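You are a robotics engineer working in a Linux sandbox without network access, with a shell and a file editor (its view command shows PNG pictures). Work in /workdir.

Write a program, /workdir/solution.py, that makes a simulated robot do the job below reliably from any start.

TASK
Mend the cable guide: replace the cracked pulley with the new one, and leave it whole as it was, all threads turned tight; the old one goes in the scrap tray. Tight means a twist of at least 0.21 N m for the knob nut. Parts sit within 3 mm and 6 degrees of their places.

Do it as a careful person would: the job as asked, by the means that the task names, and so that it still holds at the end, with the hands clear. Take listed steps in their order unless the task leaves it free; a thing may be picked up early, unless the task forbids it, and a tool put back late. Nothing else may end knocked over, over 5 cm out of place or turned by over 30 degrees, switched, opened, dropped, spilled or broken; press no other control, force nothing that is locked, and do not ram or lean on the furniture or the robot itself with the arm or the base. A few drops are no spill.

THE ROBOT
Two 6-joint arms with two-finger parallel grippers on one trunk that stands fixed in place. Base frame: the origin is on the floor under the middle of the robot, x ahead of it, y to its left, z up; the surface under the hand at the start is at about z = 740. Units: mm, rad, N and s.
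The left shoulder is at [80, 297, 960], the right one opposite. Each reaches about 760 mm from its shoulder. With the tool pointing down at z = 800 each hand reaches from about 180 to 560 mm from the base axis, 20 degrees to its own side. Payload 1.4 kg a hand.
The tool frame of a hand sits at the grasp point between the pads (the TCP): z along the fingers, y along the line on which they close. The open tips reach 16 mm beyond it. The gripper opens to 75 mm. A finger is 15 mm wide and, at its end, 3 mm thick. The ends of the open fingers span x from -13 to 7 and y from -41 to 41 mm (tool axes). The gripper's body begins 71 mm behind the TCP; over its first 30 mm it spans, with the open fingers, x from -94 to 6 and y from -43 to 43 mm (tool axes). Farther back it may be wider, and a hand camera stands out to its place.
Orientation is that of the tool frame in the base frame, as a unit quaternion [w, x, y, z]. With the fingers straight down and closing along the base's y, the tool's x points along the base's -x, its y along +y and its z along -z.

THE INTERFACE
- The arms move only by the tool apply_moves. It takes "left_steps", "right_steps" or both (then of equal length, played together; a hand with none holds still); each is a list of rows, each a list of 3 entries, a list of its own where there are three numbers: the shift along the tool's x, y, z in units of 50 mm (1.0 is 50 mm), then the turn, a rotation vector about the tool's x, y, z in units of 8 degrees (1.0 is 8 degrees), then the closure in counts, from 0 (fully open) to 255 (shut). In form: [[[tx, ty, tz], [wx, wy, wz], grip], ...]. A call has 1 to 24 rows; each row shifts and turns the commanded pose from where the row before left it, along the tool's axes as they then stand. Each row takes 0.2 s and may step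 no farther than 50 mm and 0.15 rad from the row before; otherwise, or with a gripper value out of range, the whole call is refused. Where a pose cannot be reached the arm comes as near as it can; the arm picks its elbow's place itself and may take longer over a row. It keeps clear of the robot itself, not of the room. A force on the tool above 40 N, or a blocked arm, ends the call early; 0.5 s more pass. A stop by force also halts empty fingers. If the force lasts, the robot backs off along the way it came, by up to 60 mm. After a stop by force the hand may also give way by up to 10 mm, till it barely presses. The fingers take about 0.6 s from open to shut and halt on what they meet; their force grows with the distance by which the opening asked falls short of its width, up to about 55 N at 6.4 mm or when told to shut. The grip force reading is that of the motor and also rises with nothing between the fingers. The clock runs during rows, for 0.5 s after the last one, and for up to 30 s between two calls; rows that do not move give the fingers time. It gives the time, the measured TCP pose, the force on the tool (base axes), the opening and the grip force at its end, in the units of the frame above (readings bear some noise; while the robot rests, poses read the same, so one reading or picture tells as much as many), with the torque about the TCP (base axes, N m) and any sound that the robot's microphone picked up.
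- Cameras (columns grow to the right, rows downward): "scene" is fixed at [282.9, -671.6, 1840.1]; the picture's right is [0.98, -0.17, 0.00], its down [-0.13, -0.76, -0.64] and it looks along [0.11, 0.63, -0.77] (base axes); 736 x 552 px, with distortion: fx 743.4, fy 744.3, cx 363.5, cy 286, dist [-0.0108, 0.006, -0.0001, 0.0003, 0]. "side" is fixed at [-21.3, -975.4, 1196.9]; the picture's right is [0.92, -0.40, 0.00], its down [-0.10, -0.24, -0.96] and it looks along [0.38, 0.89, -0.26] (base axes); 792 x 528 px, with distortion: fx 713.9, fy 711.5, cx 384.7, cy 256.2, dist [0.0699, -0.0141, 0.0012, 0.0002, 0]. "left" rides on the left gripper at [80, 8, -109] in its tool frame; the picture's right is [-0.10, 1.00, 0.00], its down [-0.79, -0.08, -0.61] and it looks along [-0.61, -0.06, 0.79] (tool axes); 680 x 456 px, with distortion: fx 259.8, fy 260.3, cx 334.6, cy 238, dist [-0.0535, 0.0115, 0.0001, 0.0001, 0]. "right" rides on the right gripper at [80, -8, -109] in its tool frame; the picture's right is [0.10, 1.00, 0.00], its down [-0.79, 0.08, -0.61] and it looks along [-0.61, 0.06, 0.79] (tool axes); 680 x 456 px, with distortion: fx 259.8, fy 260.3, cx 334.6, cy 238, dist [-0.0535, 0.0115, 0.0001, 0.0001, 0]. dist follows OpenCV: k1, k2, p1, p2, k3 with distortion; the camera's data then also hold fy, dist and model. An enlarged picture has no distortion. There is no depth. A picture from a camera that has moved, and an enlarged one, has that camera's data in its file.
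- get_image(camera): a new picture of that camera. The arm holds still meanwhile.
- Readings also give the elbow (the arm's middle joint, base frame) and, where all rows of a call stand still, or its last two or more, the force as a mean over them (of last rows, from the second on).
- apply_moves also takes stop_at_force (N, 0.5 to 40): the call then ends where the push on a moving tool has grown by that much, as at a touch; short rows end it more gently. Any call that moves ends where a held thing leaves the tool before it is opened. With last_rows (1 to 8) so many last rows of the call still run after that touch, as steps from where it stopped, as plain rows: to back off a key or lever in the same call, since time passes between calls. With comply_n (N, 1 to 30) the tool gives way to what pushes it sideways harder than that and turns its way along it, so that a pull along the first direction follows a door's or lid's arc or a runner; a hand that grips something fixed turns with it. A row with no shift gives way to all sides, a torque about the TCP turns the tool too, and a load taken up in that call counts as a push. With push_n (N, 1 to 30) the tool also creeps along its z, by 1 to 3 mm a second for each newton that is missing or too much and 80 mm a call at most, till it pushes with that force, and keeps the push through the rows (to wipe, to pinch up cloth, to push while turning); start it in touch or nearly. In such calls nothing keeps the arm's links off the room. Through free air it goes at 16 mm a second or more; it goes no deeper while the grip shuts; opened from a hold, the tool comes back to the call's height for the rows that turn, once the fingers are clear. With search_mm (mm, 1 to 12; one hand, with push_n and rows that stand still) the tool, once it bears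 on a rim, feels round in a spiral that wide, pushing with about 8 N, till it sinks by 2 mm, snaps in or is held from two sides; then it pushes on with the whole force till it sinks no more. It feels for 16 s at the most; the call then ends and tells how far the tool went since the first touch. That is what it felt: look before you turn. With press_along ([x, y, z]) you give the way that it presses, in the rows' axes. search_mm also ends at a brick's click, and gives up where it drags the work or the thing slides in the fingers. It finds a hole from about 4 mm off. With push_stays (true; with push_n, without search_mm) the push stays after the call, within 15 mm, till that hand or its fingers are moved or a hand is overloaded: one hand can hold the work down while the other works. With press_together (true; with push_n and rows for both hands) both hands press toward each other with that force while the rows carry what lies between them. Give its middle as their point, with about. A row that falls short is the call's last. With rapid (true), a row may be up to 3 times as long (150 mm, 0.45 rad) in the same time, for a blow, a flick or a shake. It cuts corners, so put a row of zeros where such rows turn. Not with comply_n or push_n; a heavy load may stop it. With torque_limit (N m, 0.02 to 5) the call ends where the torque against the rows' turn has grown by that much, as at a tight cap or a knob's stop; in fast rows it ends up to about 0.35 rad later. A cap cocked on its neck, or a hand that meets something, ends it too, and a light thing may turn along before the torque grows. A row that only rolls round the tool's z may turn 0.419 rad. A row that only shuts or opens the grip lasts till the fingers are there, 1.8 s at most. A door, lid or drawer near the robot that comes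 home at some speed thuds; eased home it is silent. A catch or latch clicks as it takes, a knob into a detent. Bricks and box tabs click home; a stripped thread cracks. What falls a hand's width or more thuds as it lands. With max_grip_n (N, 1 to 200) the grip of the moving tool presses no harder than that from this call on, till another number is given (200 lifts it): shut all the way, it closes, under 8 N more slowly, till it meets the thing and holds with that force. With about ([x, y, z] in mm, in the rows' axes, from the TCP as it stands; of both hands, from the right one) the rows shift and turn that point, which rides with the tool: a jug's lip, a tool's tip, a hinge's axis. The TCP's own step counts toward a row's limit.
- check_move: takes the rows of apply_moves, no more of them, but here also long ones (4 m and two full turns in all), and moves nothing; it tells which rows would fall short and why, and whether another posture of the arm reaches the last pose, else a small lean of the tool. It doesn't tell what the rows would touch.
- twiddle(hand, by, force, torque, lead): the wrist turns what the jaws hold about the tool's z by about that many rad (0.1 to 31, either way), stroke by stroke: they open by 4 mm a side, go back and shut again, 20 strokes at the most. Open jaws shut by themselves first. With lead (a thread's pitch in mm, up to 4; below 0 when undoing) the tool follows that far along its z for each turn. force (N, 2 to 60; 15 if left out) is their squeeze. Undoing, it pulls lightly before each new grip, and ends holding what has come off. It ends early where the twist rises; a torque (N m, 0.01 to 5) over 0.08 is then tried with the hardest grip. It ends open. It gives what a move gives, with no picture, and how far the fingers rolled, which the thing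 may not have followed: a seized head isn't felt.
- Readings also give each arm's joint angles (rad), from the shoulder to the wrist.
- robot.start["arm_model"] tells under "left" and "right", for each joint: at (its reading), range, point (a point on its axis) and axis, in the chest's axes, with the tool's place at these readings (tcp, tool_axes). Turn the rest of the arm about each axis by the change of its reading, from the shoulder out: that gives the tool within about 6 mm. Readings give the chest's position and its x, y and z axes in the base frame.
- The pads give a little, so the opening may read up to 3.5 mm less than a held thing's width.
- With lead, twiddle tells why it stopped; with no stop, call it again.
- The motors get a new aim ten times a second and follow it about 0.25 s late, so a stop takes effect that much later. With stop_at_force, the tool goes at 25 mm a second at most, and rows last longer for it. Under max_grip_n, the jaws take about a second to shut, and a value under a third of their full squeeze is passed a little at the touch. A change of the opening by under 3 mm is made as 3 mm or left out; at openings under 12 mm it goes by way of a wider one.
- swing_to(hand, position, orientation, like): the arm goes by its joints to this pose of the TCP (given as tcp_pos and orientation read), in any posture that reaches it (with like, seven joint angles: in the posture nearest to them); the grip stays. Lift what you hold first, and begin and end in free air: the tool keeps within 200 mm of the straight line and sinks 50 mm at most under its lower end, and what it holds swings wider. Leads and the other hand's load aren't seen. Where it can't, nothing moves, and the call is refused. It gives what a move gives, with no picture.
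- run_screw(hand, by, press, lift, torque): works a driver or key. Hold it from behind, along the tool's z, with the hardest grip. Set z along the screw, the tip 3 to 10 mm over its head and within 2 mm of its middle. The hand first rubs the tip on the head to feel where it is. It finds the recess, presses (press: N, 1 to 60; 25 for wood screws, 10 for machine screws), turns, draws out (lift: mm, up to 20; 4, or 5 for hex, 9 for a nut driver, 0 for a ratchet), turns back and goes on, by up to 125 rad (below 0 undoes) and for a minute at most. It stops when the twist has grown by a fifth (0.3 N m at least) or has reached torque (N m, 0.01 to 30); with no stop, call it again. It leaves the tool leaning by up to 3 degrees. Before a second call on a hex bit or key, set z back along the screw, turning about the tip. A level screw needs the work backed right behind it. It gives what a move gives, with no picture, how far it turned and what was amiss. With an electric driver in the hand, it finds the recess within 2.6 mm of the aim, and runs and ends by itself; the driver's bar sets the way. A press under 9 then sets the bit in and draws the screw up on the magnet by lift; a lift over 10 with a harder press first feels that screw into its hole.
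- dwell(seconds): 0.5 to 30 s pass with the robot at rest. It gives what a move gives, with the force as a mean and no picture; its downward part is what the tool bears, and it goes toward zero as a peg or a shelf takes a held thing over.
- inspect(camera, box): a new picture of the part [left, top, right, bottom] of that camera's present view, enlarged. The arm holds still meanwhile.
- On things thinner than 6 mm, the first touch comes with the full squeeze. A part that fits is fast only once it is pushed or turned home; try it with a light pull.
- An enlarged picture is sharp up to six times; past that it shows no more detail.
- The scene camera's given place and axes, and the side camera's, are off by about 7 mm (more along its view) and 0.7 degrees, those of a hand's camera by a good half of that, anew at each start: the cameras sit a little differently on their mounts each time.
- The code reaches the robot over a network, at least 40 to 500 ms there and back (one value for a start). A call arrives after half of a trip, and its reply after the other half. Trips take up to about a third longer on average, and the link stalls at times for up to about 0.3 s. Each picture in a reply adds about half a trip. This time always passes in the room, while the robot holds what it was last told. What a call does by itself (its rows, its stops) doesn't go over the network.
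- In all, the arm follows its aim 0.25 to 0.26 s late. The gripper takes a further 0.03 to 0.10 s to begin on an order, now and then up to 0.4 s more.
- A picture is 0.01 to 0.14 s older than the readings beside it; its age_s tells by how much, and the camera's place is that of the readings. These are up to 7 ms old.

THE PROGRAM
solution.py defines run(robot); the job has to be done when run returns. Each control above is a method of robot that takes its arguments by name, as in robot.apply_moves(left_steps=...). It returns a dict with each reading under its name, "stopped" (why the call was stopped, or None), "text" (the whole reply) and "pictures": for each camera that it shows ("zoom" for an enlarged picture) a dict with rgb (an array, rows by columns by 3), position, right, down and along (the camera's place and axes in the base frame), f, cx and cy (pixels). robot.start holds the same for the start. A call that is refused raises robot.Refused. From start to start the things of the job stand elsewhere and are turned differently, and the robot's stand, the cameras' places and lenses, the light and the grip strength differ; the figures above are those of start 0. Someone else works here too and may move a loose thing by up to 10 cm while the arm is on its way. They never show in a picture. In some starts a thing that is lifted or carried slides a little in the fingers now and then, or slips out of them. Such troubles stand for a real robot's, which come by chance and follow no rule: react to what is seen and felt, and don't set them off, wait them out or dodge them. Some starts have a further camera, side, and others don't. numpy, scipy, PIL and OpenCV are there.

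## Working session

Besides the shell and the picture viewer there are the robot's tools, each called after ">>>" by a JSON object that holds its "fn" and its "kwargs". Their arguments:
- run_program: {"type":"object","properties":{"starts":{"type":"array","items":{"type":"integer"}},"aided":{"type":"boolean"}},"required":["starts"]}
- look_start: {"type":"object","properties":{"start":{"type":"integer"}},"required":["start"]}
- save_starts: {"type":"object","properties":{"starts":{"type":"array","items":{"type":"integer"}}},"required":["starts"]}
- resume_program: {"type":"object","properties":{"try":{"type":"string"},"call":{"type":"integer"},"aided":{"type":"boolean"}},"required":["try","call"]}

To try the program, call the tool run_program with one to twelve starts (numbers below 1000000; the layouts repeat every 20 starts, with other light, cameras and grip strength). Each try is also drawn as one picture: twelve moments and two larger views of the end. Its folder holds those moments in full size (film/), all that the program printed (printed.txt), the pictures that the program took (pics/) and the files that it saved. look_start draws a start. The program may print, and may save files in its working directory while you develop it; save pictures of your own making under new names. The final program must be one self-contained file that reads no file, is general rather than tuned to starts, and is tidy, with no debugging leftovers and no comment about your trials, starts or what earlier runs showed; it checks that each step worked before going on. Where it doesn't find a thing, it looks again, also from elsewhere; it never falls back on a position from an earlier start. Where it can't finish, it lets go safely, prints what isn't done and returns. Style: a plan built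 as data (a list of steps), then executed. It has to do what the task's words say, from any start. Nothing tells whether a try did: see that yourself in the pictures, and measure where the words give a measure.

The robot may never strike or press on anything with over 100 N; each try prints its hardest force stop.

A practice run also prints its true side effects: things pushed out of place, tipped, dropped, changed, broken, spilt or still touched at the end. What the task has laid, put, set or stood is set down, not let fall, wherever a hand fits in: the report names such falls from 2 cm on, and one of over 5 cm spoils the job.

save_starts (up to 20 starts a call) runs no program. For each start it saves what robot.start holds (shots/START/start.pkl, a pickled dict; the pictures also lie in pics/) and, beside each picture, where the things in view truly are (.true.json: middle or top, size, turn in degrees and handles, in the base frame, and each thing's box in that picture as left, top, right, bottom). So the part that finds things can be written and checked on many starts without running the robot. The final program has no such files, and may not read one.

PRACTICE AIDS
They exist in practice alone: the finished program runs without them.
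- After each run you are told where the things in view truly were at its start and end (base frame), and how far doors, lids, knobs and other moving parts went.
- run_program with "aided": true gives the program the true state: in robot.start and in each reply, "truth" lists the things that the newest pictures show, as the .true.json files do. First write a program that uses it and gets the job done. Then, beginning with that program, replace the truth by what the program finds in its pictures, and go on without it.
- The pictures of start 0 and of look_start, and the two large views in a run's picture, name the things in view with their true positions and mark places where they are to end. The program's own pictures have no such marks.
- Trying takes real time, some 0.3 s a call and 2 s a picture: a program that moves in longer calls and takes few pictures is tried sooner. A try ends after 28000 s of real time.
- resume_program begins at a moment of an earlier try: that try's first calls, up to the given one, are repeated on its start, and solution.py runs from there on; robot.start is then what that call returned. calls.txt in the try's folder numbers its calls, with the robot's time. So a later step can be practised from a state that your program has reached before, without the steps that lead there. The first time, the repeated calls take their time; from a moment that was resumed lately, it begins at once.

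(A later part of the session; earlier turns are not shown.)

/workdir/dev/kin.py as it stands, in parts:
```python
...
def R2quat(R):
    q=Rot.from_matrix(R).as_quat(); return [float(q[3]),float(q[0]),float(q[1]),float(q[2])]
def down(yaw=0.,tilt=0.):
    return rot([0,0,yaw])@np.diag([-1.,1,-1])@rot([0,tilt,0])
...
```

```bash
cd /workdir; cat dev/kin.py > solution.py; cat >> solution.py <<'EOF'
import pickle,os
def run(robot):
    log=[]
    C=np.array([t['centre'] for t in robot.start['truth'] if t['name']=='cover bar'][0])
    def sw(side,p,R):
        r=robot.swing_to(hand=side,position=list(map(float,p)),orientation=R2quat(R)); r=robot.dwell(seconds=1)
    def pic(tag,cam,box=None):
        r=robot.get_image(camera=cam) if box is None else robot.inspect(camera=cam,box=box)
        log.append((tag,cam,box,r)); print(len(log),tag,cam,box,list(r), list(r['pictures'])) if len(log)<3 else 0
    def grip(side,g):
        r=robot.apply_moves(**{side+'_steps':[[[0,0,0],[0,0,0],g]]*2}); print(g,r[side+'_finger_gap'],r[side+'_grasp_force'])
    sw('right',[300,-330,950],down())
    sw('left',C+[0,0,130],down())
    Z=[165,100,505,328]
    for d,yaw,tilt in [([0,0,110],0,0),([0,0,60],0,0),([60,0,60],0,-0.0),([0,56,50],0,0),([0,0,60],-1.57,0),([0,0,60],0.8,0),([0,0,60],-0.8,0),([20,0,60],0,0.6)]:
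        sw('left',C+d,down(yaw,tilt))
        pic('v','left'); pic('z','left',Z)
    sw('left',C+[0,150,130],down())
    pic('f','left',[0,0,680,456])
    for g in [0,60,120,180,230,255]:
        grip('left',g); pic('g%d'%g,'left',[230,170,440,311])
    grip('left',0)
    pickle.dump((robot.start,log),open('log.pkl','wb'))
EOF
```

```text
(no output)
```

>>> {"fn": "run_program", "kwargs": {"starts": [4], "aided": true}}

```text
start 4: the program crashed; ended at 26 s after 33 calls; force stops 0; side effects: none; picture: runs/004_start4/film.png
truly, at the start (base frame, mm): new pulley middle [461.0, 334.0, 762.0], turned 151.0 degrees; cover bar middle [382.0, 65.0, 795.0], turned -90.0 degrees; knob nut middle [382.0, 121.0, 807.0], turned -90.0 degrees; knob nut middle [382.0, 9.0, 807.0], turned -90.0 degrees; cracked pulley middle [382.0, 65.0, 772.0], turned -90.0 degrees; guide scrap top [422.0, -215.0, 757.0], turned -90.0 degrees; guide frame middle [382.0, 65.0, 785.0], turned -90.0 degrees; guide parts board middle [352.0, 65.0, 751.0], turned -90.0 degrees; scrap tray middle [422.0, -215.0, 768.0], turned -90.0 degrees; guide leaflet middle [595.0, 49.0, 873.0], turned -91.0 degrees
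truly, at the end (base frame, mm): new pulley middle [461.0, 334.0, 762.0], turned 151.0 degrees; cover bar middle [382.0, 65.0, 795.0], turned -90.0 degrees; knob nut middle [382.0, 121.0, 807.0], turned -90.0 degrees; knob nut middle [382.0, 9.0, 807.0], turned -90.0 degrees; cracked pulley middle [382.0, 65.0, 772.0], turned -90.0 degrees; guide scrap top [422.0, -215.0, 757.0], turned -90.0 degrees; guide frame middle [382.0, 65.0, 785.0], turned -90.0 degrees; guide parts board middle [352.0, 65.0, 751.0], turned -90.0 degrees; guide leaflet middle [595.0, 49.0, 873.0], turned -91.0 degrees; scrap tray middle [422.0, -215.0, 768.0], turned -90.0 degrees
1 v left None ['stopped', 'text', 'taken', 'truth', 'pictures'] ['left']
2 z left [165, 100, 505, 328] ['stopped', 'text', '1.93 times; it has an f, cx and cy of its own', 'truth', 'pictures'] ['zoom']
Traceback (most recent call last):
  File "solution.py", line 54, in run
    sw('left',C+d,down(yaw,tilt))
    ~~^^^^^^^^^^^^^^^^^^^^^^^^^^^
  File "solution.py", line 44, in sw
    r=robot.swing_to(hand=side,position=list(map(float,p)),orientation=R2quat(R)); r=robot.dwell(seconds=1)
Refused: it found no way there; nothing moved
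```

```bash
cd /workdir; ls runs/004*/pics | tr '\n' ' '; cat > dev/mont.py <<'EOF'
import cv2,sys,numpy as np
def mont(ims,out,cols=3,w=600,labels=None):
    o=[]
    for i,im in enumerate(ims):
        if isinstance(im,str): lab=im.split('/')[-1]; im=cv2.imread(im)
        else: lab=str(i) if labels is None else str(labels[i])
        h=int(w*0.6706); s=min(w/im.shape[1],h/im.shape[0])
        im=cv2.resize(im,None,fx=s,fy=s,interpolation=cv2.INTER_AREA if s<1 else cv2.INTER_CUBIC)
        c=np.zeros((h,w,3),np.uint8); c[:min(h,im.shape[0]),:min(w,im.shape[1])]=im[:h,:w]
        cv2.putText(c,lab,(5,18),0,0.6,(0,255,255),2); o.append(c)
    while len(o)%cols: o.append(0*o[0])
    cv2.imwrite(out,np.vstack([np.hstack(o[i:i+cols]) for i in range(0,len(o),cols)]))
if __name__=='__main__':
    mont(sys.argv[4:],sys.argv[1],int(sys.argv[2]),int(sys.argv[3]))
EOF
python3 dev/mont.py pics/a.png 3 600 $(ls runs/004*/pics/*zoom.png | head -12)
```

```text
000_left.json 000_left.png 000_right.json 000_right.png 000_scene.json 000_scene.png 000_side.json 000_side.png 008_left.json 008_left.png 009_zoom.json 009_zoom.png 012_left.json 012_left.png 014_zoom.json 014_zoom.png 017_left.json 017_left.png 018_zoom.json 018_zoom.png 022_left.json 022_left.png 023_zoom.json 023_zoom.png 026_left.json 026_left.png 027_zoom.json 027_zoom.png 031_left.json 031_left.png 032_zoom.json 032_zoom.png 035_left.json 035_left.png 036_zoom.json 036_zoom.png 
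```

View /workdir/pics/a.png

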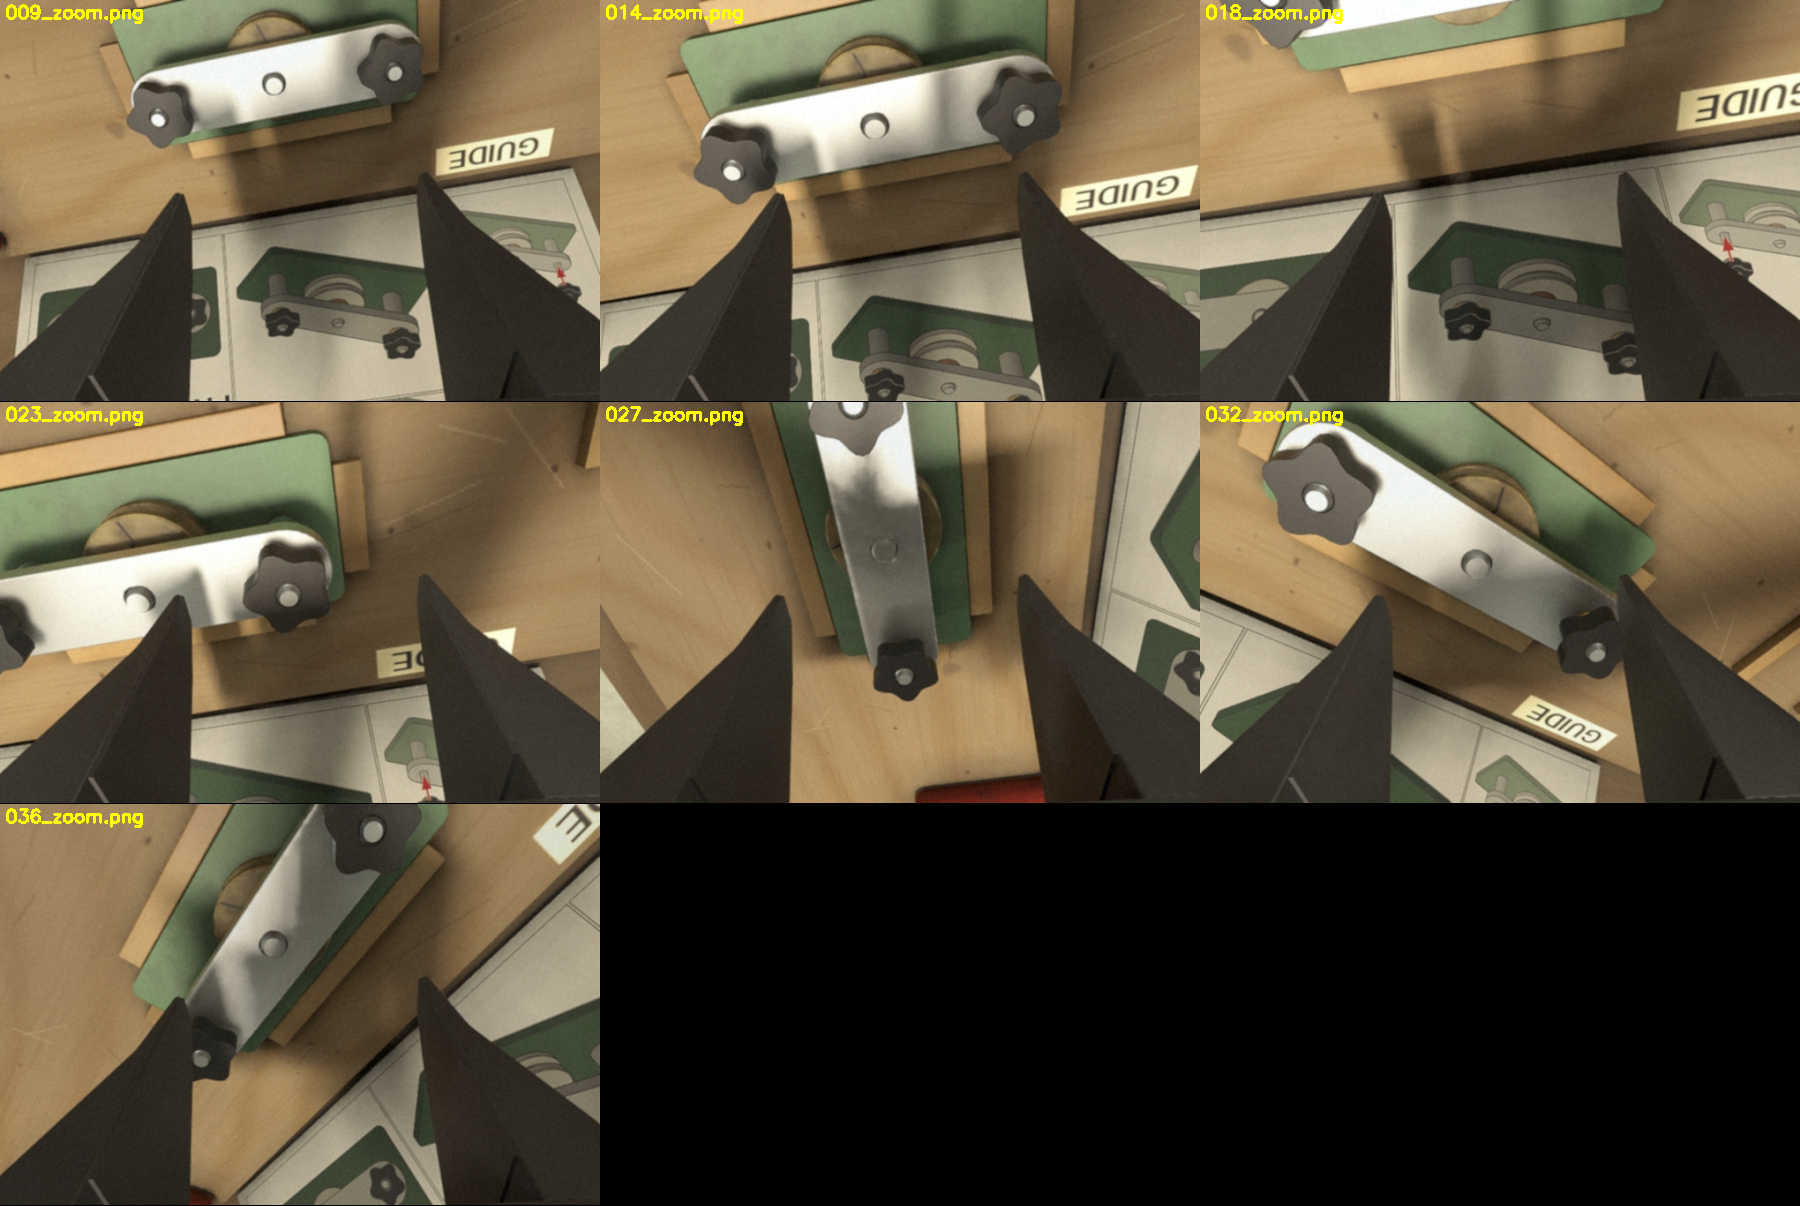

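```bash
cd /workdir; cat runs/002_start0/pics/002_zoom.json; echo; cat runs/004_start4/pics/023_zoom.json; echo; python3 - <<'EOF'
import json,numpy as np,cv2
from scipy.optimize import least_squares
j=json.load(open('runs/002_start0/pics/002_zoom.json'))
R=np.array([j['right'],j['down'],j['along']]);p=np.array(j['position'])
def pr(X): 
    c=R@(np.array(X,float)-p); return np.round(np.array([j['cx'],j['cy']])+j['f']*c[:2]/c[2],1), round(j['f']/c[2],3)
for X in [[482,59,817],[482,171,817],[482,115,799],[482,59,759],[482,59,799],[482,59,791],[444,35,753],[444,35,759],[520,35,759],[444,195,759],[546,449,771]]: print(X,pr(X))
im=cv2.imread('runs/002_start0/pics/002_zoom.png')
cv2.imwrite('pics/a.png',cv2.resize(im[160:500,260:660],None,fx=3,fy=3,interpolation=cv2.INTER_CUBIC))
print(json.load(open('runs/002_start0/pics/003_zoom.json')))
EOF
```

```text
{"position": [-21.3, -975.4, 1196.9], "right": [0.917, -0.3988, 0.0], "down": [-0.1045, -0.2403, -0.965], "along": [0.3849, 0.885, -0.2621], "f": 4669.0, "cx": 263.4, "cy": -90.6, "age_s": 0.117}
{"position": [302.2, 125.3, 949.9], "right": [0.091, 0.9956, 0.0221], "down": [0.8002, -0.0864, 0.5934], "along": [0.5928, -0.0362, -0.8046], "f": 501.9, "cx": 339.2, "cy": 276.3, "age_s": 0.07}
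[482, 59, 817] (array([452.7, 162.2]), np.float64(3.863))
[482, 171, 817] (array([278.9,  46.9]), np.float64(3.57))
[482, 115, 799] (array([362. , 165.8]), np.float64(3.697))
[482, 59, 759] (array([450.4, 372.6]), np.float64(3.815))
[482, 59, 799] (array([452., 228.]), np.float64(3.848))
[482, 59, 791] (array([451.6, 257.1]), np.float64(3.841))
[444, 35, 753] (array([356.5, 446.9]), np.float64(3.925))
[444, 35, 759] (array([356.7, 424.8]), np.float64(3.93))
[520, 35, 759] (array([621.7, 382. ]), np.float64(3.835))
[444, 195, 759] (array([122.7, 234.9]), np.float64(3.511))
[546, 449, 771] (array([123. , -62.9]), np.float64(2.935))
{'position': [-21.3, -975.4, 1196.9], 'right': [0.917, -0.3988, 0.0], 'down': [-0.1045, -0.2403, -0.965], 'along': [0.3849, 0.885, -0.2621], 'f': 6216.8, 'cx': 610.7, 'cy': 141.2, 'age_s': 0.137}
```

View /workdir/pics/a.png

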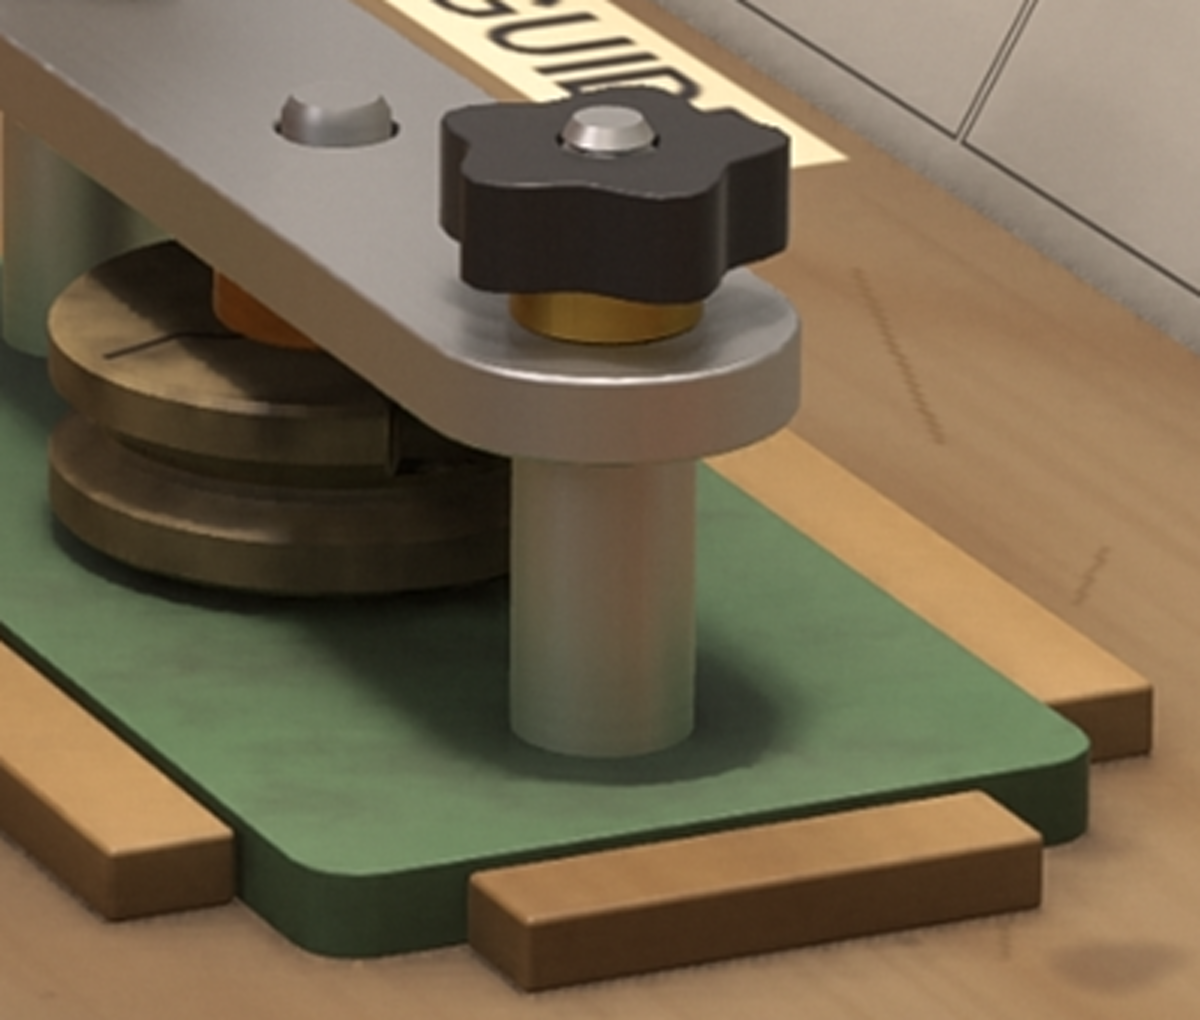

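```bash
cd /workdir; cat > dev/geom.py <<'EOF'
import math

import cv2
import numpy as np
from scipy.spatial.transform import Rotation

# ---------------------------------------------------------------- geometry

DEG = math.pi / 180
UP = np.array([0.0, 0.0, 1.0])


def rot(vector):
    return cv2.Rodrigues(np.asarray(vector, float))[0]


def rotvec(matrix):
    return Rotation.from_matrix(matrix).as_rotvec()


def pose(position=(0, 0, 0), axes=None):
    out = np.eye(4)
    out[:3, 3] = position
    if axes is not None:
        out[:3, :3] = axes
    return out


def flat(x, y, z, yaw=0.0):
    """An upright pose."""
    return pose((x, y, z), rot(UP * yaw))


def inv(T):
    return pose(-T[:3, :3].T @ T[:3, 3], T[:3, :3].T)


def apply(T, points):
    return np.asarray(points, float) @ T[:3, :3].T + T[:3, 3]


def shifted(T, offset):
    return pose(T[:3, 3] + offset, T[:3, :3])


def yaw_of(T):
    return math.atan2(T[1, 0] - T[0, 1], T[0, 0] + T[1, 1])


def tilt_of(T):
    return math.acos(np.clip(T[2, 2], -1, 1))


def wrap(angle, period=2 * math.pi):
    return (angle + period / 2) % period - period / 2


def norm(vector):
    return float(np.linalg.norm(vector))


def turn_between(a, b):
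    """The shortest rotation that takes direction a to direction b."""
    axis = np.cross(a, b)
    return rot(axis / (norm(axis) + 1e-12) * math.atan2(norm(axis), a @ b))


def downward(yaw=0.0, lean=0.0):
    """Tool axes, fingers down; a positive lean tips the wrist over to the camera's side."""
    return rot(UP * yaw) @ np.diag([-1.0, 1.0, -1.0]) @ rot((0, -lean, 0))

EOF
cat > dev/vision.py <<'EOF'
from geom import *  # DEV

# ---------------------------------------------------------------- shapes

ANY, GREEN, RED = 0, 1, 2  # the kind of contrast that an edge is known by


def box_outline(half_x, half_y, radius, step):
    """Points and outward normals round a box with rounded corners (a disc, if all are equal)."""
    points, normals = [], []
    core = np.array([half_x - radius, half_y - radius])
    for quarter, sign in enumerate([(1, 1), (-1, 1), (-1, -1), (1, -1)]):
        corner = core * sign
        count = max(int(round(radius * math.pi / 2 / step)), 4 if radius > 1 else 0)
        for angle in (quarter + (np.arange(count) + 0.5) / max(count, 1)) * math.pi / 2:
            normals.append((math.cos(angle), math.sin(angle)))
            points.append(corner + radius * np.array(normals[-1]))
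        angle = (quarter + 1) * math.pi / 2
        out = np.array([math.cos(angle), math.sin(angle)])
        length = 2 * core[quarter % 2]
        count = int(round(length / step))
        for run in (np.arange(count) + 0.5) / max(count, 1) * length:
            normals.append(out)
            points.append(corner + radius * out + run * np.array([-out[1], out[0]]))
    return np.array(points), np.array(normals)


def circle(radius, step=1.5):
    return box_outline(radius, radius, radius, step)


def star_outline(harmonics, count=60):
    """Points and outward normals round a five-lobed knob, one lobe along x."""
    angle = np.arange(count) * 2 * math.pi / count
    radius = sum(a * np.cos(5 * k * angle) for k, a in enumerate(harmonics))
    slope = sum(-5 * k * a * np.sin(5 * k * angle) for k, a in enumerate(harmonics))
    out = np.c_[np.cos(angle), np.sin(angle)]
    normals = out - (slope / radius)[:, None] * np.c_[-out[:, 1], out[:, 0]]
    return out * radius[:, None], normals / np.linalg.norm(normals, axis=1)[:, None]


class Shape:
    """A part as a camera sees it: rims, upright round walls, and blocks that hide things."""

    def __init__(self):
        self.points = np.zeros((0, 3))
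        self.normals = np.zeros((0, 3))
        self.facing = np.zeros((0, 3))
        self.kinds = np.zeros(0, int)
        self.walls = []
        self.blocks = []

    def rim(self, outline, z, at=(0, 0), side=0, kind=ANY):
        """A level edge; with side = 1 (or -1) it shows only where its outer (inner) wall does."""
        points, normals = outline
        count = len(points)
        normals = np.c_[normals, np.zeros(count)]
        self.points = np.r_[self.points, np.c_[points + at, np.full(count, z)]]
        self.normals = np.r_[self.normals, normals]
        self.facing = np.r_[self.facing, normals * side if side else np.tile(UP, (count, 1))]
        self.kinds = np.r_[self.kinds, np.full(count, kind)]
        return self

    def block(self, half_x, half_y, radius, low, high, at=(0, 0)):
        self.blocks.append((np.array(at, float), np.array([half_x, half_y]) - radius, radius, low, high))
        return self

    def pillar(self, radius, low, high, at=(0, 0)):
        self.walls.append((np.array(at, float), radius, np.arange(low + 1, high - 0.5, 2.0)))
        return self.block(radius, radius, radius, low, high, at)

    def edges(self, eye):
        """The edge points that face an eye at this place: points, tangents, normals, kinds."""
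        sight = eye - self.points
        shown = (self.facing * sight).sum(1) > 0.12 * np.linalg.norm(sight, axis=1)
        normals = self.normals[shown]
        parts = [(self.points[shown], np.cross(UP, normals), normals, self.kinds[shown])]
        for at, radius, heights in self.walls:
            way = eye[:2] - at
            if norm(way) < radius + 0.15 * eye[2]:
                continue
            for sign in (1, -1):
                angle = math.atan2(way[1], way[0]) + sign * math.acos(radius / norm(way))
                out = np.tile([math.cos(angle), math.sin(angle), 0], (len(heights), 1))
                parts.append((out * radius + np.r_[at, 0] + heights[:, None] * UP,
                              out * 0 + UP, out, np.full(len(heights), ANY)))
        return [np.concatenate(column) for column in zip(*parts)]

    def hides(self, points, eye, margin):
        """Which points lie behind this shape, grown by the margin, as seen from the eye."""
        hidden = np.zeros(len(points), bool)
        sight = eye - points
        run = sight[:, :2] / np.maximum(sight[:, 2:], 1e-3)
        for at, core, radius, low, high in self.blocks:
            near = np.maximum(low - points[:, 2], 0.3)
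            far = high - points[:, 2]
            start = points[:, :2] - at
            if core.any():
                rises = near[:, None] + (far - near)[:, None] * np.linspace(0, 1, 5)
            else:
                closest = -(start * run).sum(1) / ((run * run).sum(1) + 1e-9)
                rises = np.clip(closest, near, np.maximum(near, far))[:, None]
            place = np.abs(start[:, None] + rises[:, :, None] * run[:, None]) - core
            outside = np.linalg.norm(np.maximum(place, 0), axis=2) + np.minimum(place.max(2), 0)
            hidden |= (far > near) & (outside.min(1) < radius + margin)
        return hidden


# ---------------------------------------------------------------- pictures

class View:
    """A picture without distortion, with the camera's pose as the robot reads it."""

    def __init__(self, picture):
        rgb = np.ascontiguousarray(picture["rgb"])
        self.f = float(picture["f"])
        self.centre = np.array([picture["cx"], picture["cy"]], float)
        self.usable = np.ones(rgb.shape[:2], np.uint8)
        if "dist" in picture:
            given = np.array([[self.f, 0, self.centre[0]],
                              [0, picture.get("fy", self.f), self.centre[1]], [0, 0, 1]])
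            wanted = given.copy()
            wanted[1, 1] = self.f
            lens = np.array(picture["dist"], float)
            rgb = cv2.undistort(rgb, given, lens, None, wanted)
            self.usable = cv2.undistort(self.usable, given, lens, None, wanted)
        self.rgb = rgb
        self.smooth = cv2.GaussianBlur(rgb.astype(np.float32), (0, 0), 0.7)
        axes = np.array([picture["right"], picture["down"], picture["along"]]).T
        self.pose = pose(picture["position"], Rotation.from_matrix(axes).as_matrix())

    def project(self, points):
        """Pixels of points given in the camera's axes."""
        return self.centre + self.f * points[..., :2] / np.maximum(points[..., 2:], 1.0)

    def shows(self, pixels, border=3):
        height, width = self.usable.shape
        column, row = np.rint(np.clip(pixels, -1e4, 1e4)).astype(int).T
        inside = (column >= border) & (row >= border) & (column < width - border) & (row < height - border)
        return inside & (self.usable[np.clip(row, 0, height - 1), np.clip(column, 0, width - 1)] > 0)

    def sample(self, pixels):
        pixels = pixels.astype(np.float32)
        return cv2.remap(self.smooth, pixels[..., 0], pixels[..., 1], cv2.INTER_LINEAR,
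                         borderMode=cv2.BORDER_REPLICATE)


def visible_edges(view, shape, T, others=()):
    """The shape's edge points in sight at pose T (camera axes): points, pixels, normals, kinds."""
    eye = inv(T)[:3, 3]
    points, tangents, normals, kinds = shape.edges(eye)
    seen = apply(T, points)
    pixels = view.project(seen)
    keep = view.shows(pixels) & (seen[:, 2] > 20) & ~shape.hides(points, eye, -0.05)
    for other, place in others:
        back = inv(place)
        keep &= ~other.hides(apply(back, seen), back[:3, 3], 0.7)
    along = view.project(apply(T, points + 0.1 * tangents)) - pixels
    across = np.c_[along[:, 1], -along[:, 0]] / (np.linalg.norm(along, axis=1)[:, None] + 1e-9)
    outward = view.project(apply(T, points + 0.1 * normals)) - pixels
    across *= np.where((across * outward).sum(1) < 0, -1, 1)[:, None]
    return points[keep], pixels[keep], across[keep], kinds[keep]


def tint(colours, kind):
    red, green, blue = np.moveaxis(colours, -1, 0)
    return ((green - red) if kind == GREEN else (red - green)) / (red + green + 16)


def edge_candidates(view, pixels, across, kinds, reach):
    """For each point, the offsets of the strongest edges across it, and their strengths (0 to 1)."""
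    steps = np.arange(-reach - 2, reach + 3)
    line = pixels[:, None] + steps[None, :, None] * across[:, None]
    along = np.c_[-across[:, 1], across[:, 0]][:, None]
    colours = sum(view.sample(line + shift * along) for shift in (-1.2, 0, 1.2)) / 3
    change = np.linalg.norm(colours[:, 2:] - colours[:, :-2], axis=2)
    contrast = change / (np.linalg.norm(colours[:, 1:-1], axis=2) + 40)
    fit = np.ones_like(contrast)
    for kind in (GREEN, RED):
        chosen = kinds == kind
        shade = cv2.blur(tint(colours, kind), (3, 1))[chosen]
        padded = np.pad(shade, ((0, 0), (1, 1)), "edge")
        fit[chosen] = np.clip((padded[:, :-4] - padded[:, 4:]) / 0.05, 0.15, 1.5)
    before, here, after = change[:, :-2], change[:, 1:-1], change[:, 2:]
    peak = (here > before) & (here >= after)
    offsets = steps[2:-2] + 0.5 * (before - after) / np.minimum(before - 2 * here + after, -1e-6)
    strength = peak * (fit * contrast ** 2 / (contrast ** 2 + 0.06 ** 2))[:, 1:-1]
    best = np.argsort(-strength, axis=1)[:, :5]
    return np.take_along_axis(offsets, best, 1), np.take_along_axis(strength, best, 1)


def fit_shape(view, shape, guess, spread, others=(), reach=8, start=None):
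    """Fits a shape's edges to a picture.

    Poses are in camera axes; spread holds the guess's six uncertainties (mm, rad, the shape's
    own axes). Gives the pose, the share of edge points that found an edge, and their number.
    """
    T = (guess if start is None else start).copy()
    prior = np.diag(1 / np.asarray(spread, float) ** 2)
    score, count = 0.0, 0
    for span, widths in ((reach, (reach / 2, reach / 2, reach / 3, reach / 4)),
                         (max(reach // 2, 4), (2.0, 1.5, 1.2)), (3, (1.0, 0.8, 0.8))):
        points, pixels, across, kinds = visible_edges(view, shape, T, others)
        count = len(points)
        if count < 10:
            return T, 0.0, count
        offsets, strengths = edge_candidates(view, pixels, across, kinds, span)
        for width in widths:
            seen = apply(T, points)
            misses = offsets - ((view.project(seen) - pixels) * across).sum(1)[:, None]
            likely = strengths * np.exp(-0.5 * (misses / width) ** 2)
            total = likely.sum(1)
            target = (likely * misses).sum(1) / (total + 1e-9)
            weight = total / (total + 0.15) / (2 * width) ** 2
            slope = np.c_[across, -(across * seen[:, :2]).sum(1) / seen[:, 2]] * (view.f / seen[:, 2:])
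            slope = slope @ T[:3, :3]
            J = np.c_[slope, np.cross(points, slope)]
            away = inv(T) @ guess
            step = np.linalg.solve(J.T @ (J * weight[:, None]) + prior,
                                   J.T @ (weight * target) + prior @ np.r_[away[:3, 3], rotvec(away[:3, :3])])
            T = T @ pose(step[:3], rot(step[3:]))
        score = float(np.minimum(likely.max(1), 1).mean())
    return T, score, count

EOF
cat > dev/dbg.py <<'EOF'
import json,sys,glob,pickle,os
sys.path.insert(0,'/workdir/dev')
from vision import *
from mont import mont
np.set_printoptions(precision=2,suppress=True,linewidth=200)
def loadpic(f):
    j=json.load(open(f[:-4]+'.json')); j['rgb']=cv2.imread(f)[:,:,::-1]; return j
def overlay(view,items,s=2,col=[(0,0,255),(255,255,0),(255,0,255),(0,255,255),(255,0,0),(0,255,0)]):
    im=cv2.resize(view.rgb[:,:,::-1],None,fx=s,fy=s,interpolation=cv2.INTER_CUBIC)
    for i,(sh,T) in enumerate(items):
        p,px,ac,k=visible_edges(view,sh,T,[o for j,o in enumerate(items) if j!=i])
        for u in px: cv2.circle(im,tuple(np.rint(((u+0.5)*s-0.5)*16).astype(int).tolist()),16,col[i%6],-1,cv2.LINE_AA,4)
    return im
def rectify(view,T,z,x0,x1,y0,y1,res):
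    xs=np.arange(x0,x1,res); ys=np.arange(y0,y1,res)
    P=np.stack([*np.meshgrid(xs,ys,indexing='ij'),np.full((len(xs),len(ys)),z)],-1)
    return view.sample(view.project(apply(T,P)))
EOF
cat > dev/t1.py <<'EOF'
from dbg import *
def frame():
    s=Shape()
    s.rim(box_outline(38,80,7,2.5),8,kind=GREEN).block(38,80,7,0,8)
    for y in (-56,56):
        s.pillar(8,8,38,(0,y)).rim(circle(8),8,(0,y),1).rim(circle(2.7),64,(0,y))
    s.rim(circle(3.6),48.5)
    s.rim(box_outline(17,73,17,2.5),46).block(17,73,17,38,46).rim(circle(5.5),46)
    s.block(26,26,26,10,28)
    for y in (-56,56): s.block(15.5,15.5,15.5,52,62,(0,y))
    return s
S=frame()
ims=[]
for f,C in [('runs/002_start0/pics/002_zoom.png',(482,115)),('runs/002_start0/pics/011_zoom.png',(482,115))]+[(f,(382,65)) for f in sorted(glob.glob('runs/004*/pics/*zoom.png'))]:
    v=View(loadpic(f)); T0=inv(v.pose)@flat(*C,753)
    best=None
    for dx in range(-48,49,12):
      for dy in range(-48,49,12):
        Ts=pose(axes=rot([-dy/v.f,dx/v.f,0]))@T0
        r=fit_shape(v,S,Ts,[10,10,10,.05,.05,.05] if v.f<2000 else [10,10,10,.003,.003,.003],reach=10)
        if best is None or r[1]*r[2]**.5>best[1]*best[2]**.5: best=r
    T=best[0]; E=inv(v.pose)@flat(*C,753)@inv(T)
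    Tt=flat(*C,753)@inv(T)
    print(f[-12:],best[1:],'cam err',Tt[:3,3]-v.pose[:3,3],rotvec(Tt[:3,:3]@v.pose[:3,:3].T)/DEG)
    ims.append(overlay(v,[(S,T)])); np.save(f[:-4]+'_T.npy',T)
mont([ims[i] for i in (0,1,3,5,6,7)],'pics/a.png',2,900)
EOF
time python3 dev/t1.py
```

```text
002_zoom.png (0.7011562167501718, 365) cam err [-2.69 -2.57  6.18] [ 0.24 -0.02  0.03]
011_zoom.png (0.7540147335422577, 312) cam err [ 5.38 -0.45  5.42] [1.02 2.9  1.38]
009_zoom.png (0.7488327800349727, 267) cam err [ 7.89  2.09 -0.74] [ 2.83  0.14 -3.35]
014_zoom.png (0.4052206736210756, 284) cam err [ 4.8   5.45 -0.5 ] [ 1.48 -0.45 -2.23]
018_zoom.png (0.9636506644608079, 94) cam err [ 5.84  0.75 -3.34] [ 2.71 -0.47 -3.56]
023_zoom.png (0.5727673232647097, 246) cam err [ 3.35  2.53 -3.94] [ 2.22 -0.58 -3.24]
027_zoom.png (0.712435103160789, 265) cam err [ 9.49 -6.58  0.59] [ 1.84 -0.26 -3.57]
032_zoom.png (0.38435395327623395, 286) cam err [-0.12 -0.33 -8.18] [ 3.48 -0.25 -2.4 ]
036_zoom.png (0.4750793370437928, 277) cam err [ 8.44  0.19 -1.25] [ 1.83 -0.96 -2.63]
real	0m6.850s
user	0m6.844s
sys	0m0.128s
```

View /workdir/pics/a.png

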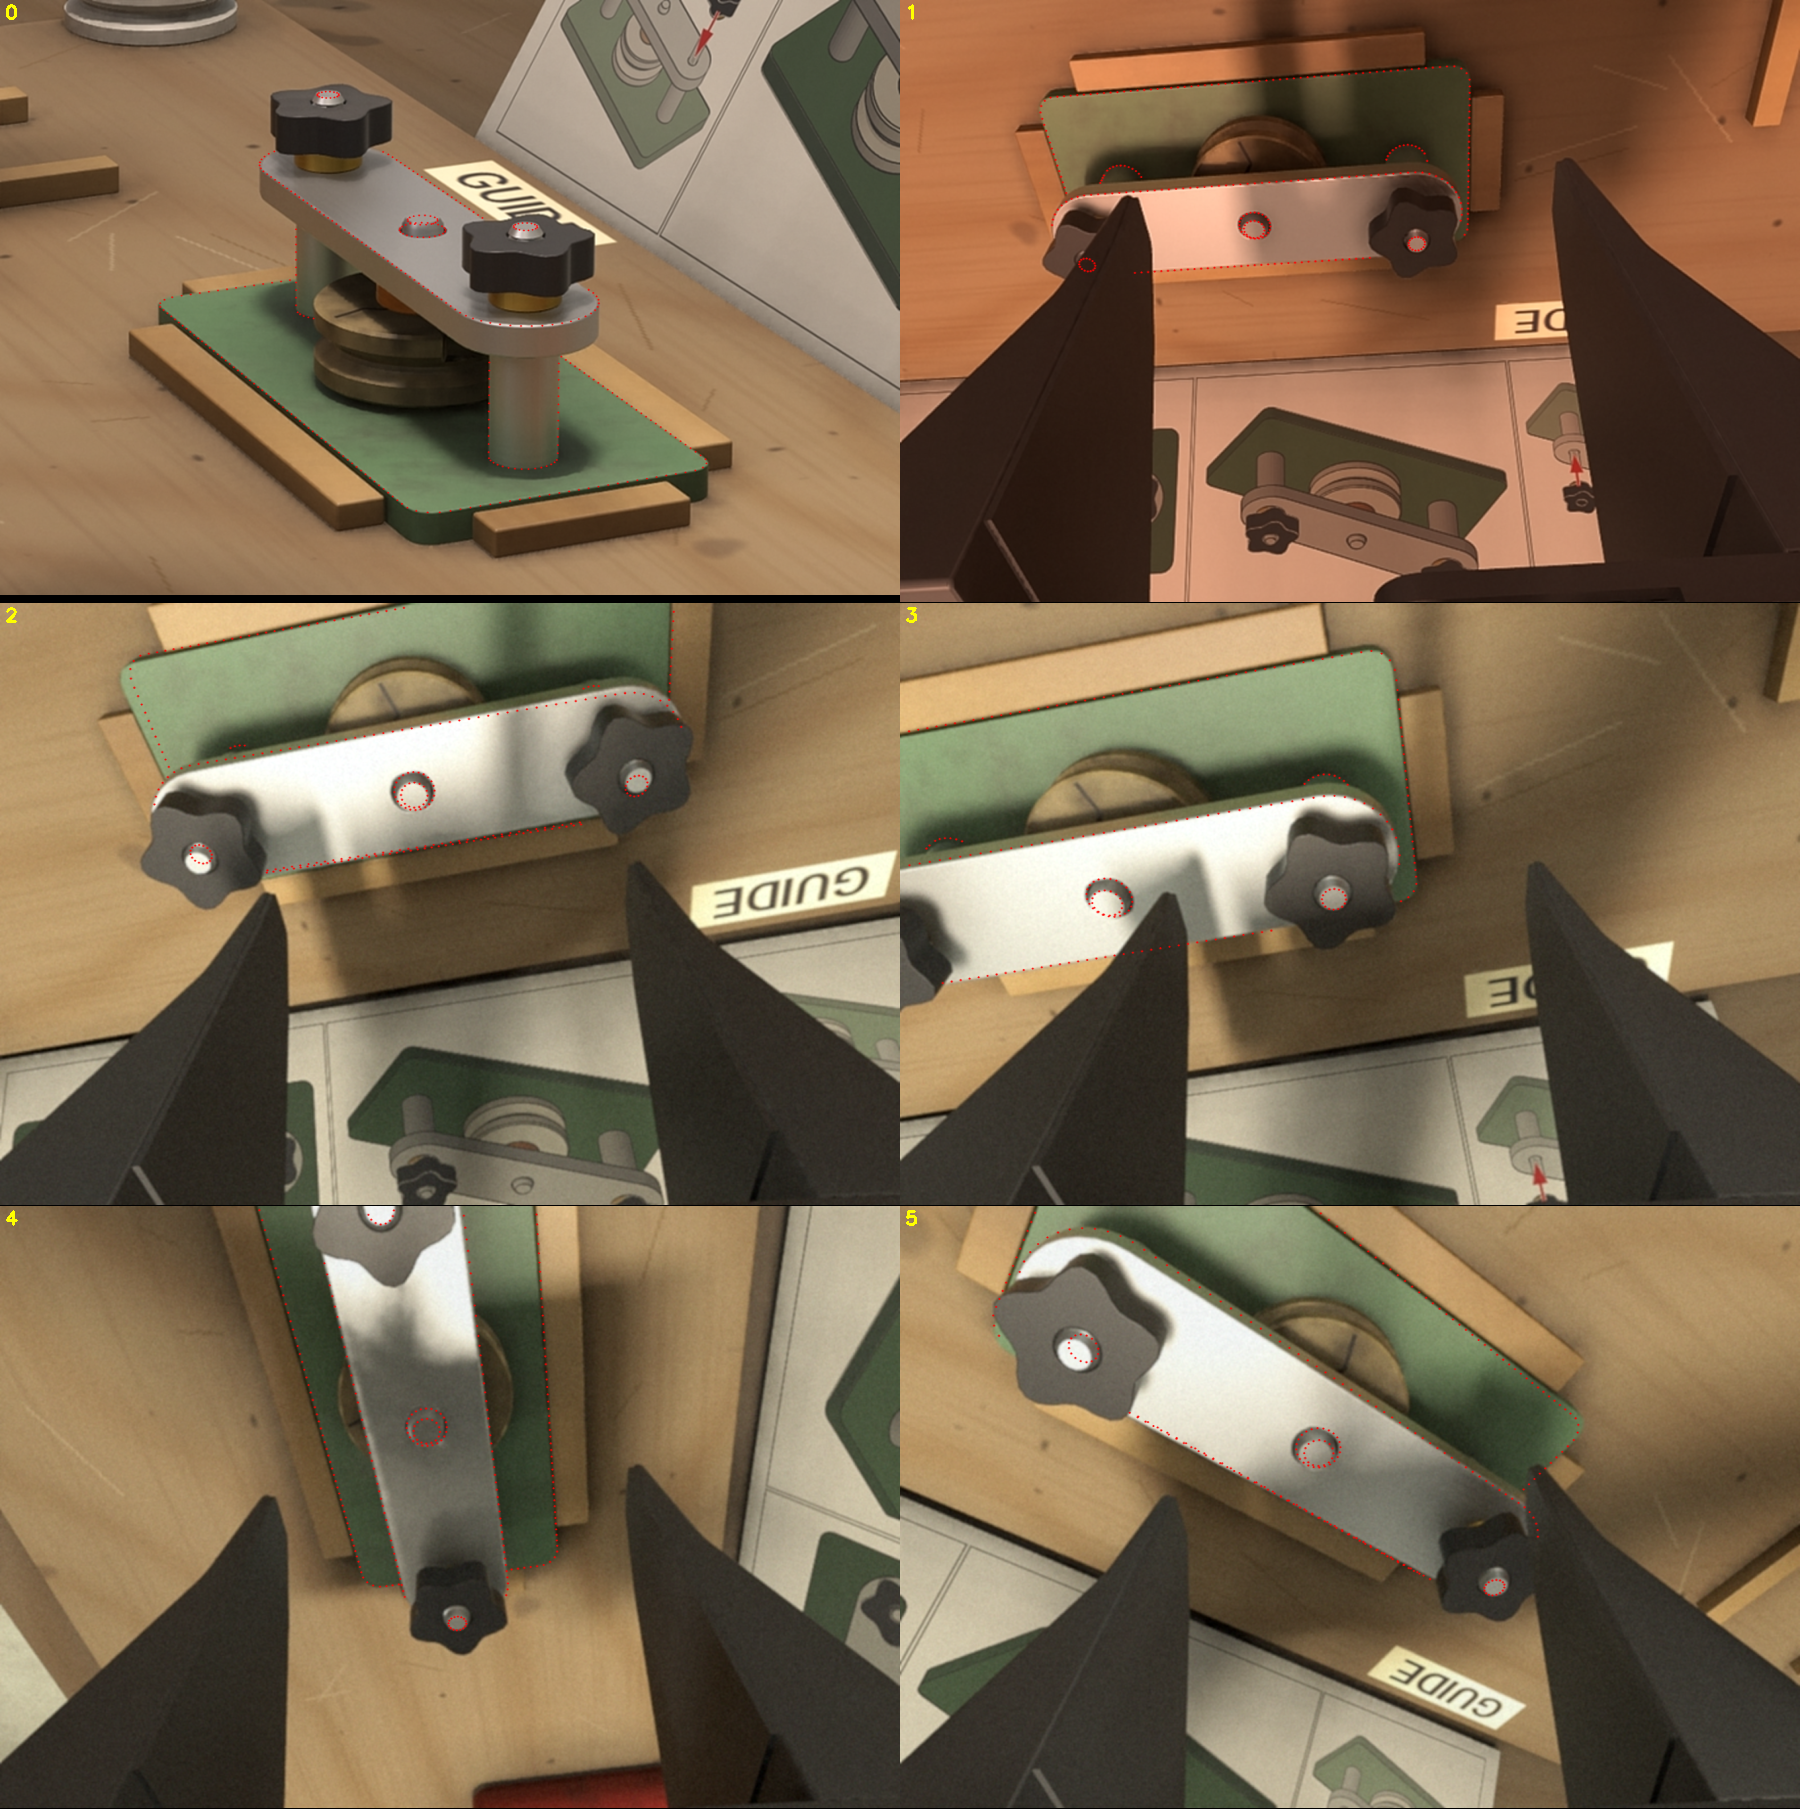

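```bash
cd /workdir; cat >> dev/t1.py <<'EOF'
rng=np.random.default_rng(0)
def hop(v,S,T,sp,n=40):
    best=fit_shape(v,S,T,sp,reach=6)
    for i in range(n):
        d=rng.normal(size=6)*[1.5,1.5,3,.025,.025,.02]
        Ts=best[0]@pose((0,0,30))@pose(d[:3],rot(d[3:]))@pose((0,0,-30))
        r=fit_shape(v,S,T,sp,reach=8,start=Ts)
        if r[1]>best[1]: best=r
    return best
out=[];st=[]
for f in ['runs/002_start0/pics/011_zoom.png']+sorted(glob.glob('runs/004*/pics/*zoom.png')):
    v=View(loadpic(f)); T=np.load(f[:-4]+'_T.npy')
    b=hop(v,S,T,[10,10,10,.05,.05,.05]); T=b[0]; np.save(f[:-4]+'_T.npy',T)
    Tt=flat(382,65,753)@inv(T)
    print(f[-12:],b[1:],'cam err',Tt[:3,3]-v.pose[:3,3],rotvec(Tt[:3,:3]@v.pose[:3,:3].T)/DEG)
    if f[-12:-9] in('011',):
        im=rectify(v,T,6,-60,60,-110,110,0.125)[:,:,::-1].astype(np.uint8).copy()
        for x in range(-60,60,10): cv2.line(im,(0,(x+60)*8),(1760,(x+60)*8),(255,255,0),1); cv2.putText(im,str(x),(0,(x+60)*8),0,.5,(255,255,255))
        for y in range(-110,110,10): cv2.line(im,((y+110)*8,0),((y+110)*8,960),(255,255,0),1); cv2.putText(im,str(y),((y+110)*8,15),0,.5,(255,255,255))
        out.append(im)
    if f[-12:-9] in('023','032','014','011'):
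        y=56 if f[-12:-9]!='032' else -56
        im=rectify(v,T,62,-22,22,y-22,y+22,0.1)[:,:,::-1].astype(np.uint8).copy()
        im=np.clip((im/255.)**0.6*255,0,255).astype(np.uint8)
        for r in (4.5,12,15): cv2.circle(im,(220,220),int(r*10),(0,255,0),1)
        st.append(im)
cv2.imwrite('pics/a.png',np.vstack([out[0],np.hstack(st)]))
EOF
python3 dev/t1.py | tail -8
```

```text
011_zoom.png (0.7597449068441734, 313) cam err [-94.77 -50.52   5.41] [1.04 2.87 1.39]
009_zoom.png (0.7701863158743949, 262) cam err [ 7.52  3.63 -1.74] [ 2.57 -0.02 -3.51]
014_zoom.png (0.7479983911317092, 282) cam err [ 6.91  3.7  -2.12] [ 2.65 -0.13 -3.52]
018_zoom.png (0.9703399349176194, 93) cam err [ 5.98  2.19 -4.03] [ 2.32 -0.49 -3.68]
023_zoom.png (0.7697262130357965, 248) cam err [ 3.44  3.9  -2.59] [ 2.08 -0.49 -3.83]
027_zoom.png (0.798472939388028, 267) cam err [ 8.87 -7.83  3.4 ] [ 2.49 -0.65 -3.82]
032_zoom.png (0.6914225025900804, 243) cam err [-2.87  3.7  -7.68] [ 2.76 -0.54 -4.09]
036_zoom.png (0.7026581347551162, 274) cam err [11.6  -1.55  0.13] [ 2.31 -0.21 -3.27]
```

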